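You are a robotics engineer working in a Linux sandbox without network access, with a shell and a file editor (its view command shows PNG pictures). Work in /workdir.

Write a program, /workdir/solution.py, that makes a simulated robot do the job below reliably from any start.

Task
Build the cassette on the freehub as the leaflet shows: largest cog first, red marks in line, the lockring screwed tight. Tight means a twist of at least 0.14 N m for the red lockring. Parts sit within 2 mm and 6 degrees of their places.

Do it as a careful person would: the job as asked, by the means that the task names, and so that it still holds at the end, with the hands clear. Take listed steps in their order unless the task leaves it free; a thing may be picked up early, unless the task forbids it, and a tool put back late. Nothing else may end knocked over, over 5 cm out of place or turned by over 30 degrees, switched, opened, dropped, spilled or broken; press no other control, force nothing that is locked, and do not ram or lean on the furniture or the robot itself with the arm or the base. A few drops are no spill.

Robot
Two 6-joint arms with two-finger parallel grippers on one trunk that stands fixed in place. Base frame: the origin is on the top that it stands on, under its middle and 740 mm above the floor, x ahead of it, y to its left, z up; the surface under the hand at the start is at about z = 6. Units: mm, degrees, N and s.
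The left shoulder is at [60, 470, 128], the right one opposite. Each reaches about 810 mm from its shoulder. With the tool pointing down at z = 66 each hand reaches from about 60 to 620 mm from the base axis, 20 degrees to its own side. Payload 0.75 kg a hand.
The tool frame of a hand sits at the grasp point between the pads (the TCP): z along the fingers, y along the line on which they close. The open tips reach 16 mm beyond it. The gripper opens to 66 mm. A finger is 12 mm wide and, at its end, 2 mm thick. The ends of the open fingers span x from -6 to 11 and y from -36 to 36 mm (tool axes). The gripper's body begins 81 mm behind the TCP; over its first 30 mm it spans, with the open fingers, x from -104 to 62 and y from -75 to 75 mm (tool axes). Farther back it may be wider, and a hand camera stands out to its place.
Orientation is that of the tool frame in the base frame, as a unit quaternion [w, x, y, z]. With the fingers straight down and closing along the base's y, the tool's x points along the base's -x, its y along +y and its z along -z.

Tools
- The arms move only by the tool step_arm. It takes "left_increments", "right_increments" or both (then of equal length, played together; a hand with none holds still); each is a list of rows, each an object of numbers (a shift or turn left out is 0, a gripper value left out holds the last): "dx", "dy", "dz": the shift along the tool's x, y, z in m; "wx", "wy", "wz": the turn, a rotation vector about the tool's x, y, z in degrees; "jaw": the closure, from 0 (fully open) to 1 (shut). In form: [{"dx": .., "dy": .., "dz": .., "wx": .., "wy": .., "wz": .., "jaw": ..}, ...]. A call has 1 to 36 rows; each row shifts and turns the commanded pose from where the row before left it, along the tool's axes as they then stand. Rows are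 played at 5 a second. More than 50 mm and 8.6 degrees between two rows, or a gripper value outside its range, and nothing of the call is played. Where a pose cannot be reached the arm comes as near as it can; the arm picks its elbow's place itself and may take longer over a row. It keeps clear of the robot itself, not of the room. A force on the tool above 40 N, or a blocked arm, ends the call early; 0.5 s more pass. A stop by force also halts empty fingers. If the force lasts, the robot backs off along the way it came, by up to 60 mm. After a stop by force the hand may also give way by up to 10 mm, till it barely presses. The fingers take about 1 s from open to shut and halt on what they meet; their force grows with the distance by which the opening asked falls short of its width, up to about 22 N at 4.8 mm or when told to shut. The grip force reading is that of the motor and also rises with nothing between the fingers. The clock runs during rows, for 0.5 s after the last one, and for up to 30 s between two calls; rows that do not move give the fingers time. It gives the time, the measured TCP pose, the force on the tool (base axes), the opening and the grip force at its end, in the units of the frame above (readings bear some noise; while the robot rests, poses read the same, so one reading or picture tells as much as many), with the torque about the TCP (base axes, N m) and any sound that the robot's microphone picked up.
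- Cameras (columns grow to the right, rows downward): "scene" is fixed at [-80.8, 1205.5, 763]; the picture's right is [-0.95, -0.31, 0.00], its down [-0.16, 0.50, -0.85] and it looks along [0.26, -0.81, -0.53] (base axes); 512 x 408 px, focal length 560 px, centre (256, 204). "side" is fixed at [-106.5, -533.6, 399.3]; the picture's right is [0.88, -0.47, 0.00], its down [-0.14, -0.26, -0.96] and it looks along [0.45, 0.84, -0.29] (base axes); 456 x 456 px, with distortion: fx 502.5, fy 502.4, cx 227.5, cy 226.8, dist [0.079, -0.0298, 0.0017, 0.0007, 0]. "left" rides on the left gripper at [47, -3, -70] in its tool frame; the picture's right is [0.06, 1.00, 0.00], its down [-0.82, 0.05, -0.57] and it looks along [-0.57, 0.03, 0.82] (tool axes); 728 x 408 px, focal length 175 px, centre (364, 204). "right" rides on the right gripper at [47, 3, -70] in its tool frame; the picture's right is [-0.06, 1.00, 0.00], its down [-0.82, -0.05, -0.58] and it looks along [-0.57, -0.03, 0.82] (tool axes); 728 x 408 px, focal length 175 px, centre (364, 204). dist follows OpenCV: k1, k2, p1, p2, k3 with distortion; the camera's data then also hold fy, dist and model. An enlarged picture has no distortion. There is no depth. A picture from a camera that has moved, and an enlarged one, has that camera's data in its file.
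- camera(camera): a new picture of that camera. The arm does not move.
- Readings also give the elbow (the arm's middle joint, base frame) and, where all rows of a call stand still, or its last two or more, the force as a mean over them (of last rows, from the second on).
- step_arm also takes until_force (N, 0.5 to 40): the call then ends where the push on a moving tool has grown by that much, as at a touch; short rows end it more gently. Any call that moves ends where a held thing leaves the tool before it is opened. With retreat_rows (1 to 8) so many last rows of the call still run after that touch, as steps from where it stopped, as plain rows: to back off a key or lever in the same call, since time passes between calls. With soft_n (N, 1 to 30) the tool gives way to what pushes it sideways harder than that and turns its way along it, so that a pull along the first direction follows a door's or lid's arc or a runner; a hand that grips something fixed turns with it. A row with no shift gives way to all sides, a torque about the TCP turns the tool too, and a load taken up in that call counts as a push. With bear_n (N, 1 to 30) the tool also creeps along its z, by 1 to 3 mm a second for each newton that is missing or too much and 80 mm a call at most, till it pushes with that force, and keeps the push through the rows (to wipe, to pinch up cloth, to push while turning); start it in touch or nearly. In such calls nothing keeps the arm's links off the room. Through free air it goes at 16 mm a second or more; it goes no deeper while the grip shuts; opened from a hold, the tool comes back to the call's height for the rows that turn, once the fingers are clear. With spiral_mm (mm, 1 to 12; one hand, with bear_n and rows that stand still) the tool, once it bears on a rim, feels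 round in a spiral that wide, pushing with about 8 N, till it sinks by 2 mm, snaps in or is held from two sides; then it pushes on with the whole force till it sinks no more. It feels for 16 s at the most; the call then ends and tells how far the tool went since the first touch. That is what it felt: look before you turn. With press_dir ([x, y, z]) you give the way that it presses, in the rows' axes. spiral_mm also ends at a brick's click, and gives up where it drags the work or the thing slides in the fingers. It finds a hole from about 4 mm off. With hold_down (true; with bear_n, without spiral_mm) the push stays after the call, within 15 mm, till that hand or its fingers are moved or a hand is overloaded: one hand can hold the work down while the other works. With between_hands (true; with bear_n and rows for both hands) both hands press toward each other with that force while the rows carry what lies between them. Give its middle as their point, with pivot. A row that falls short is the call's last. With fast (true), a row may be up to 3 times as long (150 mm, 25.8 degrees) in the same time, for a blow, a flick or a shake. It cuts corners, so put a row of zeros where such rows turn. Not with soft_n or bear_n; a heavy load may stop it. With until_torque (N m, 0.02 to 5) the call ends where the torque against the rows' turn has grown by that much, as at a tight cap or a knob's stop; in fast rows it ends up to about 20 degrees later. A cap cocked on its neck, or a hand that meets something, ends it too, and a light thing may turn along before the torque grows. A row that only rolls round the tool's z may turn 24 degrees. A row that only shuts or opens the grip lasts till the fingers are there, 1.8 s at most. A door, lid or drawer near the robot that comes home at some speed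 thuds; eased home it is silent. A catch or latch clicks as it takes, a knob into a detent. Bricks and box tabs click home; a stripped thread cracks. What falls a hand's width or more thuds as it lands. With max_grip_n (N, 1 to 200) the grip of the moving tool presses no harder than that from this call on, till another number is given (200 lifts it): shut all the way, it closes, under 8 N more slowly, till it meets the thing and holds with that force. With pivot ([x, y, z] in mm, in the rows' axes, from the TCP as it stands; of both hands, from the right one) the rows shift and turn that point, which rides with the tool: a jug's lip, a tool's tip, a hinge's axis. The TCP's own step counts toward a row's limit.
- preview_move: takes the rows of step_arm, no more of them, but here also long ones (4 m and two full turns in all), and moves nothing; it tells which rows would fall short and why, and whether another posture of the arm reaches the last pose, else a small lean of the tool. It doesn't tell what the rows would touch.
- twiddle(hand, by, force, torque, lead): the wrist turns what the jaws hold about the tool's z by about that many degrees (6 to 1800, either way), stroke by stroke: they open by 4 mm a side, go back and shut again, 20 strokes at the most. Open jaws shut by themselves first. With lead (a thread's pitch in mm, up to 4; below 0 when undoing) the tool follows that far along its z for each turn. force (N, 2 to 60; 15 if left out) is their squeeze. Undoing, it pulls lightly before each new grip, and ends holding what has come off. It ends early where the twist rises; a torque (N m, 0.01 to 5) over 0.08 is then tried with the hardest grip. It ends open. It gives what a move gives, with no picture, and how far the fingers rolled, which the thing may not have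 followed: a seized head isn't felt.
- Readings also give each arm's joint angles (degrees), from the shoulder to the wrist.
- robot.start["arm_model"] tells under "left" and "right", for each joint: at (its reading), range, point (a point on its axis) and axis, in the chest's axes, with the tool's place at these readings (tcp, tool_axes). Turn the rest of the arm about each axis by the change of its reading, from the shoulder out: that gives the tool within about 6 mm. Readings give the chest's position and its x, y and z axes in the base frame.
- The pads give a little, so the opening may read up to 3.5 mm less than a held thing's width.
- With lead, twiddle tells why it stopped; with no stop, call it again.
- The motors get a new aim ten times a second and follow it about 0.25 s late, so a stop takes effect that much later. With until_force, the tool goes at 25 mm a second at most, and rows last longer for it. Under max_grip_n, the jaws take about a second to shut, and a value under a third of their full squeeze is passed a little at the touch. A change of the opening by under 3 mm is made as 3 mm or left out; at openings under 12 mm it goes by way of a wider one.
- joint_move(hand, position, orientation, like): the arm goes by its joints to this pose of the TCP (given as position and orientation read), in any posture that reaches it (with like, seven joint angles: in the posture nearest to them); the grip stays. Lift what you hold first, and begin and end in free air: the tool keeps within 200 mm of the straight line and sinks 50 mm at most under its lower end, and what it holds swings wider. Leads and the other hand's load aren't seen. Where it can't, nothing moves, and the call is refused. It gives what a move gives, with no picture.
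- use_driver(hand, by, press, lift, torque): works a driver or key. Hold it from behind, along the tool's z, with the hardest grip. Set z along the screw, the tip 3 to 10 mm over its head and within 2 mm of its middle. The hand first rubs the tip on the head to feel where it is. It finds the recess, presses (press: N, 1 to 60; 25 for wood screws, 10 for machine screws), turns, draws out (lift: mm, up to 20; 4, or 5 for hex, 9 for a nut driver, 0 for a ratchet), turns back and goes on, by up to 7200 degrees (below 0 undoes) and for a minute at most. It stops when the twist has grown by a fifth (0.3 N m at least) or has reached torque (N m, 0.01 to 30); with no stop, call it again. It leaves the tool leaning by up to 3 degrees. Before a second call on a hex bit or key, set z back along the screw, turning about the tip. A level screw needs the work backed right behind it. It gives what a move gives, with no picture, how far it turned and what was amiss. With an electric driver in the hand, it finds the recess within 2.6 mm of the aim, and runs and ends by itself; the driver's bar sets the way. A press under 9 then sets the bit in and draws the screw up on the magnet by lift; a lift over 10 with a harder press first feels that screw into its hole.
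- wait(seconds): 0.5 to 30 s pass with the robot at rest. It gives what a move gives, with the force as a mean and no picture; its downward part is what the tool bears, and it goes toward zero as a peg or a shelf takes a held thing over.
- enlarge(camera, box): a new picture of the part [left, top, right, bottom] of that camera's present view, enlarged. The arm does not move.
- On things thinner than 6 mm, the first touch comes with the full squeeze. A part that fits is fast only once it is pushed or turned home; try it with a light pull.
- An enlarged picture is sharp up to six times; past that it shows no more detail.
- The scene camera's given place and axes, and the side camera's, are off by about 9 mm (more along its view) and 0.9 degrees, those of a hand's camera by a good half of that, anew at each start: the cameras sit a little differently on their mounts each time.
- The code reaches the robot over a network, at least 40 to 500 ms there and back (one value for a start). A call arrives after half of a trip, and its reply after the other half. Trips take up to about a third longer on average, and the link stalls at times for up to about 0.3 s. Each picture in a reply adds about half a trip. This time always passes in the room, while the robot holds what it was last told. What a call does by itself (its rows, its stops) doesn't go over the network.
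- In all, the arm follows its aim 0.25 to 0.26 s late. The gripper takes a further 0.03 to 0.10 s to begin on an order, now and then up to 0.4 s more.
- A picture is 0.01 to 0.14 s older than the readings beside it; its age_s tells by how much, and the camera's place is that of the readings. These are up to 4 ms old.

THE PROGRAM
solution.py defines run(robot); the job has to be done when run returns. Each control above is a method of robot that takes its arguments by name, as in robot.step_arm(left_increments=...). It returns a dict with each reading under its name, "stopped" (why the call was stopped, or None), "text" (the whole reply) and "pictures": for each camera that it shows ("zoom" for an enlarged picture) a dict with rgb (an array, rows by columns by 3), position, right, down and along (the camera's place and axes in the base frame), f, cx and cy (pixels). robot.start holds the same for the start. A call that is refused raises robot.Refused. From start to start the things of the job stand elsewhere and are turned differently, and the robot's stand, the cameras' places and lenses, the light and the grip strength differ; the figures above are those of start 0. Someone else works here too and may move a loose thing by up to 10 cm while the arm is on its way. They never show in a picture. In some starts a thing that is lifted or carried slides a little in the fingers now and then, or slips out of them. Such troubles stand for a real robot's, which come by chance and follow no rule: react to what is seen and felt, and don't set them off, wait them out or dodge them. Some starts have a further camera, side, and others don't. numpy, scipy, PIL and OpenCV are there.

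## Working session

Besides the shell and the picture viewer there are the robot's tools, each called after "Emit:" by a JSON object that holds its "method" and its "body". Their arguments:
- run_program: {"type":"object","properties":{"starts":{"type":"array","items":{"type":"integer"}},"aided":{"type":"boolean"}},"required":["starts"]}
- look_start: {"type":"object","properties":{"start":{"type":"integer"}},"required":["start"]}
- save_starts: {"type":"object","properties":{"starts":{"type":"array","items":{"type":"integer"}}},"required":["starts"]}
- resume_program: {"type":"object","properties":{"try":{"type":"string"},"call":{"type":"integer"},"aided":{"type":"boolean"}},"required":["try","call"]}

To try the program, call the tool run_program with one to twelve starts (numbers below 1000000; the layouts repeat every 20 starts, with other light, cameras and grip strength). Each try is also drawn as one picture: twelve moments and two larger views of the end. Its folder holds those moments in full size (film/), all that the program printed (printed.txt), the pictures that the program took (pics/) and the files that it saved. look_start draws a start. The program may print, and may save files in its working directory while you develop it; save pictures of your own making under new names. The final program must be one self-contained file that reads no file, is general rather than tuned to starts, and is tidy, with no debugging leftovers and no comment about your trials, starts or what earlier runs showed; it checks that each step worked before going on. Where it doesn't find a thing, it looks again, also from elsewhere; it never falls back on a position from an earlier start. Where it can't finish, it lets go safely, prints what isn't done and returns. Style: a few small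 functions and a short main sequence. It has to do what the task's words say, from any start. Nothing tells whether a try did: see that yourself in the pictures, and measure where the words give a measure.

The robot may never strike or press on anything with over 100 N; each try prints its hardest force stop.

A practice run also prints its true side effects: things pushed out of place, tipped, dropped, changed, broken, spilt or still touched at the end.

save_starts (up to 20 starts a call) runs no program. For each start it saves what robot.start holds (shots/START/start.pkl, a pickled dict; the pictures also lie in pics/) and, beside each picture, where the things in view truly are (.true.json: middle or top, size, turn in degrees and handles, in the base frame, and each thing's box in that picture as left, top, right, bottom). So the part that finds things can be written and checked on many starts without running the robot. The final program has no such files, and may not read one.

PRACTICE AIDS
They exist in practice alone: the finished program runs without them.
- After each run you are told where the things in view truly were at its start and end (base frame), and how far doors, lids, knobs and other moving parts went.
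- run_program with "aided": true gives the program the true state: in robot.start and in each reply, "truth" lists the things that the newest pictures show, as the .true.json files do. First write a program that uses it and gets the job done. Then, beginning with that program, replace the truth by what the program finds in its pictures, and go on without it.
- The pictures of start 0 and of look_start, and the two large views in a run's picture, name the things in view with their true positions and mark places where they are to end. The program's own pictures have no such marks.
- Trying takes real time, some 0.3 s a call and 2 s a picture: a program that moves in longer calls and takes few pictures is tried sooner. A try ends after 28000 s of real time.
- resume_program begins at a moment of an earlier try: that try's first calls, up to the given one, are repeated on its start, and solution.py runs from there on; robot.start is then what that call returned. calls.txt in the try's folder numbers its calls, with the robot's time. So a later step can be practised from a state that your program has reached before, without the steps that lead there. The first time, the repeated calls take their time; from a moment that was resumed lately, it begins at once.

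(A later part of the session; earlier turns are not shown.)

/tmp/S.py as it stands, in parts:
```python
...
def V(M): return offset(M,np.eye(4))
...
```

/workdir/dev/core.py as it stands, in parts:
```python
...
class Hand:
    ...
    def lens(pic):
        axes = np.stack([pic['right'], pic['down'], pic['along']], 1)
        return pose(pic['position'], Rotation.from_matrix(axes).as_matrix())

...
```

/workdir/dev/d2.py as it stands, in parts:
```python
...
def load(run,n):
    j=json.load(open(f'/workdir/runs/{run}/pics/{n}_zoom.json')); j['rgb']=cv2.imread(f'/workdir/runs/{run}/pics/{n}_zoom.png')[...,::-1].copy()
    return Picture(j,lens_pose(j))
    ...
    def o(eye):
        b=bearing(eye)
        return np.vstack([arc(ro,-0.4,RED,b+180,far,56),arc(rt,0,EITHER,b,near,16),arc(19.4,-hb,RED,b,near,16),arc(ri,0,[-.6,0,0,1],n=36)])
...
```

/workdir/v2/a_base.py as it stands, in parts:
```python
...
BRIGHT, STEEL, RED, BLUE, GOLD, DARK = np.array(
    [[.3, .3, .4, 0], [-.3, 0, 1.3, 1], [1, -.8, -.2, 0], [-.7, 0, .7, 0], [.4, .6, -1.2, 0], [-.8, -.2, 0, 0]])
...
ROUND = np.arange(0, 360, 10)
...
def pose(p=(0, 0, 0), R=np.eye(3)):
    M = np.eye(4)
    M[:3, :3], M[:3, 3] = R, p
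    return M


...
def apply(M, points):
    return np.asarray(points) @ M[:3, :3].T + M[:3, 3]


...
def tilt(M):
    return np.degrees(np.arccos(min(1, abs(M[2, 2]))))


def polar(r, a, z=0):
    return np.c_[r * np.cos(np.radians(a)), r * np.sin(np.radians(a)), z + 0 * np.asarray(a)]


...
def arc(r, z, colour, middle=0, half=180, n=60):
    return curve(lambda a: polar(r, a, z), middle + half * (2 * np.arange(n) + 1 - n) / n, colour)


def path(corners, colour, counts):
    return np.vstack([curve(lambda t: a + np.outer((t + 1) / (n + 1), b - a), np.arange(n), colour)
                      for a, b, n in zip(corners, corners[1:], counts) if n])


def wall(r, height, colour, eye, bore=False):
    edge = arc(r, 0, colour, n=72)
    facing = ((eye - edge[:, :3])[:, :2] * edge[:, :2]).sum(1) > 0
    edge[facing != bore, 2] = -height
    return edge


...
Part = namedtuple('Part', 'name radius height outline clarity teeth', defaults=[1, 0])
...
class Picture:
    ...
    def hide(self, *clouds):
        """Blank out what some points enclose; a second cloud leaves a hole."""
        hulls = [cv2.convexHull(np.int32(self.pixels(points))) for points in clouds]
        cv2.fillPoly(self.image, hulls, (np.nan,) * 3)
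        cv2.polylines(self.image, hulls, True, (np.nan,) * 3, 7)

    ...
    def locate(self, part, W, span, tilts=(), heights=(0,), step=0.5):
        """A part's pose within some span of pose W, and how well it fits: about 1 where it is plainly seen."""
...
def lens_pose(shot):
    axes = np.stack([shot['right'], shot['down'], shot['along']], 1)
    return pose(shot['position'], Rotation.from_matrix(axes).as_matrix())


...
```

View /workdir/view/out.png

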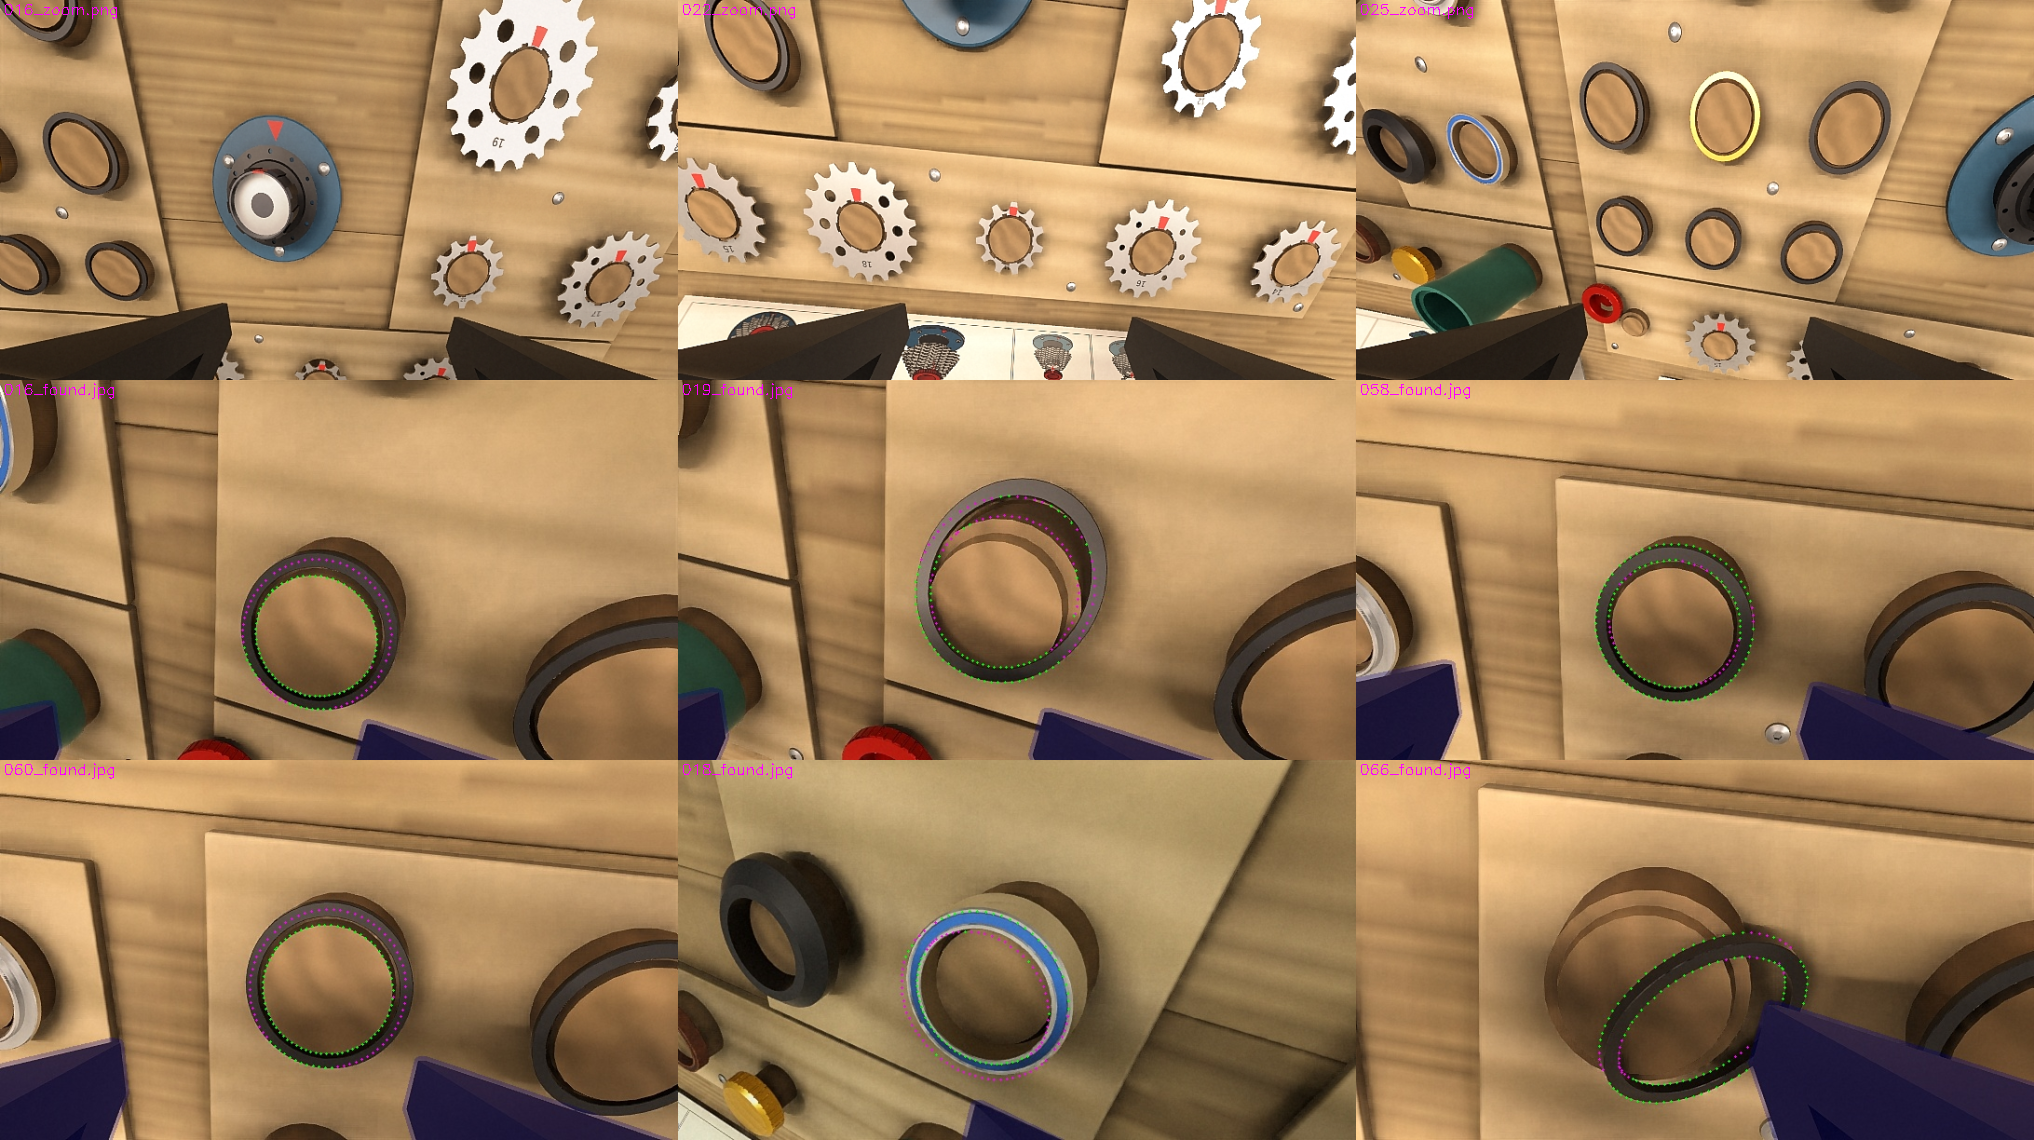

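```bash
cd /workdir; cat v2/a_base.py v2/b_job.py v2/dbg.py > /tmp/S.py; python - <<'EOF'
import sys,json,glob; sys.path.insert(0,'/workdir/dev')
from d2 import *
j=json.load(open('runs/012_start2/pics/000_scene.json')); L=lens_pose(j)
def ray(u,v): return L[:3,:3]@[(u-j['cx'])/j['f'],(v-j['cy'])/j['f'],1]
def hit(u,v,ax,val):
    u,v=(u-1498)/1.0294,(v-420)/1.0294; d=ray(u,v); return L[:3,3]+d*(val-L[ax,3])/d[ax]
f=hit(1708,786,2,0); print('foot left',f,'top left',hit(1566,705,1,f[1]))
g=hit(1664,607,2,0); print('foot right',g,'top right',hit(1553,521,1,g[1]))
g=hit(1660,572,2,0); print('2nd foot left',g,'top',hit(1558,490,1,g[1]))
print('pole',hit(1886,562,2,0), hit(1886,573,2,0),'ring',hit(1644,588,2,10),'tube',hit(1694,555,2,6), hit(1693,522,1,hit(1694,555,2,6)[1]))
# boss
calls=open('runs/030_start3/calls.txt').read().split('\n')
res=[]
for f in sorted(glob.glob('runs/030_start3/pics/*zoom.json')):
    q=json.load(open(f)); p=np.array(q['position'])
    if p[1]<-20 and 90<p[2]<175: res.append((f[-13:-10].strip('/'),p.round()))
print(res[:40])
EOF
```

```text
foot left [522.35 428.65   0.  ] top left [665.34 428.65 298.76]
foot right [510.91   2.06   0.  ] top right [667.36   2.06 259.03]
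2nd foot left [ 497.7  -112.75    0.  ] top [ 655.13 -112.75  247.75]
pole [-11.69  18.42   0.  ] [ 6.34 53.18  0.  ] ring [541.89 -59.67  10.  ] tube [ 410.66 -140.28    6.  ] [ 403.83 -140.28   98.62]
[('042', array([240., -21., 148.])), ('048', array([237., -26., 115.])), ('050', array([237., -26., 108.])), ('060', array([236., -26., 108.])), ('259', array([301., -65., 132.])), ('281', array([307., -67., 127.])), ('589', array([163., -76., 150.])), ('595', array([183., -39., 104.])), ('601', array([168., -78., 147.])), ('605', array([169., -53.,  94.])), ('627', array([164., -89., 130.])), ('634', array([178., -92., 111.])), ('639', array([170., -92.,  99.])), ('641', array([167., -86., 137.])), ('648', array([216., -32.,  97.])), ('653', array([216., -34.,  92.])), ('667', array([170., -65., 150.]))]
```

```bash
cd /workdir; python - <<'EOF'
import sys,json,glob; sys.path.insert(0,'/workdir/dev')
from d2 import *
cases=[('259',(362,-96,22)),('589',(218,-96,22)),('595',(218,-96,22)),('627',(218,-96,22)),('634',(218,-96,22))]
pics=[(load('030_start3',n),p) for n,p in cases]
def peg(r,z): return lambda eye: np.vstack([wall(21,2.56,DARK,eye),arc(r,z,-DARK,n=72)])
for r in (15.3,15.6,15.9,16.2):
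  for z in (0,0.4,0.8):
    out=[]
    for pic,p in pics:
        W,s=pic.locate(Part('s',21,2.56,peg(r,z)),pose(p),12,(),(-5,0,5),0.6); out.append(f'{s:.2f} z{W[2,3]:.1f} t{tilt(W):.1f}')
    print(r,z,' | '.join(out))
EOF
```

```text
15.3 0 0.49 z21.2 t2.2 | 0.37 z23.5 t1.2 | 0.33 z23.1 t0.6 | 0.28 z25.9 t1.4 | 0.52 z24.5 t2.5
15.3 0.4 0.37 z22.4 t1.6 | 0.38 z23.3 t0.4 | 0.32 z22.9 t2.2 | 0.35 z25.0 t2.0 | 0.52 z24.1 t2.3
15.3 0.8 0.60 z23.5 t1.0 | 0.42 z23.8 t0.8 | 0.38 z22.8 t1.9 | 0.35 z24.5 t2.0 | 0.54 z23.8 t2.4
15.6 0 0.96 z23.2 t2.1 | 0.95 z21.0 t2.3 | 0.37 z22.1 t1.2 | 0.14 z26.4 t1.3 | 0.53 z22.8 t2.4
15.6 0.4 0.97 z22.9 t2.3 | 0.95 z20.7 t2.3 | 0.40 z21.0 t1.5 | 0.16 z26.3 t1.0 | 0.52 z22.5 t2.4
15.6 0.8 0.67 z22.7 t1.5 | 0.82 z20.5 t2.4 | 0.62 z21.0 t2.4 | 0.32 z22.3 t1.9 | 0.53 z22.2 t2.4
15.9 0 0.88 z22.4 t2.0 | 0.88 z19.9 t2.3 | 0.64 z20.5 t2.6 | 0.20 z23.1 t0.4 | 0.50 z21.2 t2.5
15.9 0.4 0.97 z22.1 t2.2 | 0.95 z19.7 t2.3 | 0.97 z19.6 t2.6 | 0.19 z23.2 t0.2 | 0.50 z20.8 t2.4
15.9 0.8 0.82 z21.9 t2.6 | 0.86 z19.5 t2.4 | 0.80 z19.5 t2.8 | 0.20 z23.0 t0.6 | 0.19 z22.0 t1.3
16.2 0 0.85 z21.5 t1.9 | 0.88 z18.7 t2.2 | 0.69 z19.0 t2.2 | 0.21 z22.5 t0.7 | 0.20 z21.8 t0.9
16.2 0.4 0.98 z21.4 t2.1 | 0.96 z18.7 t2.3 | 0.94 z19.0 t2.5 | 0.21 z22.2 t0.4 | 0.20 z21.5 t2.4
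16.2 0.8 0.97 z21.0 t2.4 | 0.96 z18.4 t2.4 | 0.82 z18.7 t2.8 | 0.19 z27.9 t2.9 | 0.22 z21.3 t1.2
```

```bash
cd /workdir; for d in runs/030_start0 runs/030_start3 runs/023_start0 runs/023_start3; do awk '/^(spacer|gold|[0-9]+-tooth)/{p=$1} p=="spacer"' $d/log.txt | grep -E "lifted|held|SEAT" | sed -E 's/\[[^]]*\]//; s/ +/ /g' | tr '\n' ';' | cut -c1-900; echo; done
python - <<'EOF'
import sys,json,glob; sys.path.insert(0,'/workdir/dev')
from d2 import *
cases=[('259',(362,-96,22)),('589',(218,-96,22)),('595',(218,-96,22)),('627',(218,-96,22)),('634',(218,-96,22))]
rim=Part('s',21,2.56,lambda eye: wall(21,2.56,DARK,eye))
for n,p in cases:
    pic=load('030_start3',n)
    for a in ((12,(),(-5,0,5),0.6),(22,(8,16),(-6,0,6),0.8)):
        W,s=pic.locate(rim,pose(p),*a); print(n,V(W),round(s,2),end=' | ')
    print()
for n in ('016','019','025','028','031'):
    try: pic=load('030_start3',n)
    except Exception: continue
    under=pose([*(pic.lens[:2, 3] + 80 * pic.lens[:2, 2]), 0]); o=[]
    for k in range(10):
        W,s=pic.locate(rim,under,200,(),(22,),1); pic.hide(apply(W,polar(24,ROUND))); o.append(f'({W[0,3]:.0f},{W[1,3]:.0f},{W[2,3]:.0f}) {s:.2f}')
    print(n,' '.join(o))
EOF
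```

```text
 lifted 0.53 38.2 #18; lifted 0.65 39.9 #21; held 0.65 #22; held 0.72 ; held 0.81 ; SEAT spacer 0.04 #24; lifted 1.65 39.9 #48; held 1.52 #49; held 1.28 ; held 1.28 ; held 1.26 ; held 1.28 ; held 1.28 ; held 1.34 ; SEAT spacer 0.33 #51; lifted 0.84 38.0 #62; SEAT spacer 0.08 #63; lifted 1.41 39.1 #72; held 1.53 #73; held 1.54 ; held 1.53 ; held 1.48 ; held 1.48 ; held 1.49 ; held 1.49 ; held 1.49 ; SEAT spacer 0.42 #75;

 lifted 1.65 40.0 #16; held 1.53 #17; held 1.36 ; held 1.34 ; held 1.47 ; held 1.29 ; SEAT spacer 0.35 #19; lifted 1.65 40.0 #30; held 1.52 #31; held 1.35 ; held 1.5 ; held 1.36 ; held 1.36 ; SEAT spacer 0.56 #33; lifted 1.57 40.2 #42; held 1.5 #43; held 1.47 ; held 1.47 ; held 1.35 ; SEAT spacer 0.33 #45; lifted 1.62 38.2 #54; held 1.47 #55; held 1.23 ; held 1.41 ; held 1.45 ; held 1.25 ; held 0.99 ; held 1.5 ; held 1.51 ; held 1.43 ; held 1.45 ; SEAT spacer 0.07 #57; SEAT spacer 0.35 #59;

 lifted 1.59 39.9 #16; held 1.53 #17; held 1.39 ; held 1.06 ; held 1.36 ; held 1.45 ; held 1.5 ; held 1.5 ; held 1.15 ; held 1.41 ; held 1.35 ; SEAT spacer 0.32 #19; lifted 1.6 39.9 #30; held 1.47 #31; held 1.41 ; held 1.26 ; held 1.41 ; SEAT spacer 0.35 #33; lifted 1.57 39.9 #48; held 1.53 #49; held 1.41 ; SEAT spacer 0.36 #51;

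259 [362.31 -97.26  21.07  -2.27  -0.21   0.  ] 0.96 | 259 [362.31 -97.26  21.08  -2.25  -0.19   0.  ] 0.96 | 
589 [217.69 -99.01  18.44  -2.17   0.71  -0.  ] 0.9 | 589 [214.81 -96.64  22.48 -12.3   -0.56   0.08] 0.46 | 
595 [218.49 -97.56  18.76  -2.45   0.76   0.  ] 0.9 | 595 [218.49 -97.57  18.74  -2.49   0.74  -0.05] 0.9 | 
627 [215.16 -95.15  21.39  -1.37  -0.77   0.  ] 0.28 | 627 [215.05 -96.9   21.91  14.54  -8.52  -0.02] 0.25 | 
634 [214.49 -93.26  23.51   0.2   -0.25  -0.  ] 0.12 | 634 [224.45 -80.86  16.89 -14.61   7.42   0.12] 0.15 | 
016 (289,35,21) 0.62 (361,33,22) 0.96 (404,91,22) 0.15 (356,363,22) 0.21 (403,309,24) 0.21 (321,175,23) 0.15 (350,277,25) 0.28 (225,50,22) 0.24 (256,270,22) 0.18 (253,380,22) 0.36
019 (215,32,23) 0.93 (303,167,20) 0.31 (231,368,22) 0.17 (280,309,23) 0.18 (284,85,23) 0.18 (243,250,22) 0.21 (286,33,24) 0.38 (272,170,21) 0.17 (195,59,23) 0.24 (298,132,22) 0.38
025 (290,38,16) 1.00 (360,37,18) 0.75 (359,-34,20) 0.86 (359,-105,22) 0.93 (288,-104,22) 0.85 (425,-126,22) 0.35 (290,-29,23) 0.43 (459,-174,25) 0.18 (454,-18,23) 0.25 (319,-179,22) 0.31
028 (213,-33,20) 0.83 (214,36,18) 0.71 (284,36,18) 0.97 (213,-104,21) 0.81 (281,-104,24) 0.39 (283,-38,21) 0.33 (205,-180,22) 0.10 (277,103,23) 0.15 (342,-98,25) 0.50 (265,132,23) 0.10
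031 (435,-122,22) 0.26 (592,35,22) 0.07 (543,-172,23) 0.24 (529,125,22) 0.39 (627,-53,22) 0.19 (544,1,21) 0.26 (568,-11,22) 0.59 (443,-3,22) 0.17 (447,-102,22) 0.19 (468,70,22) 0.12
```

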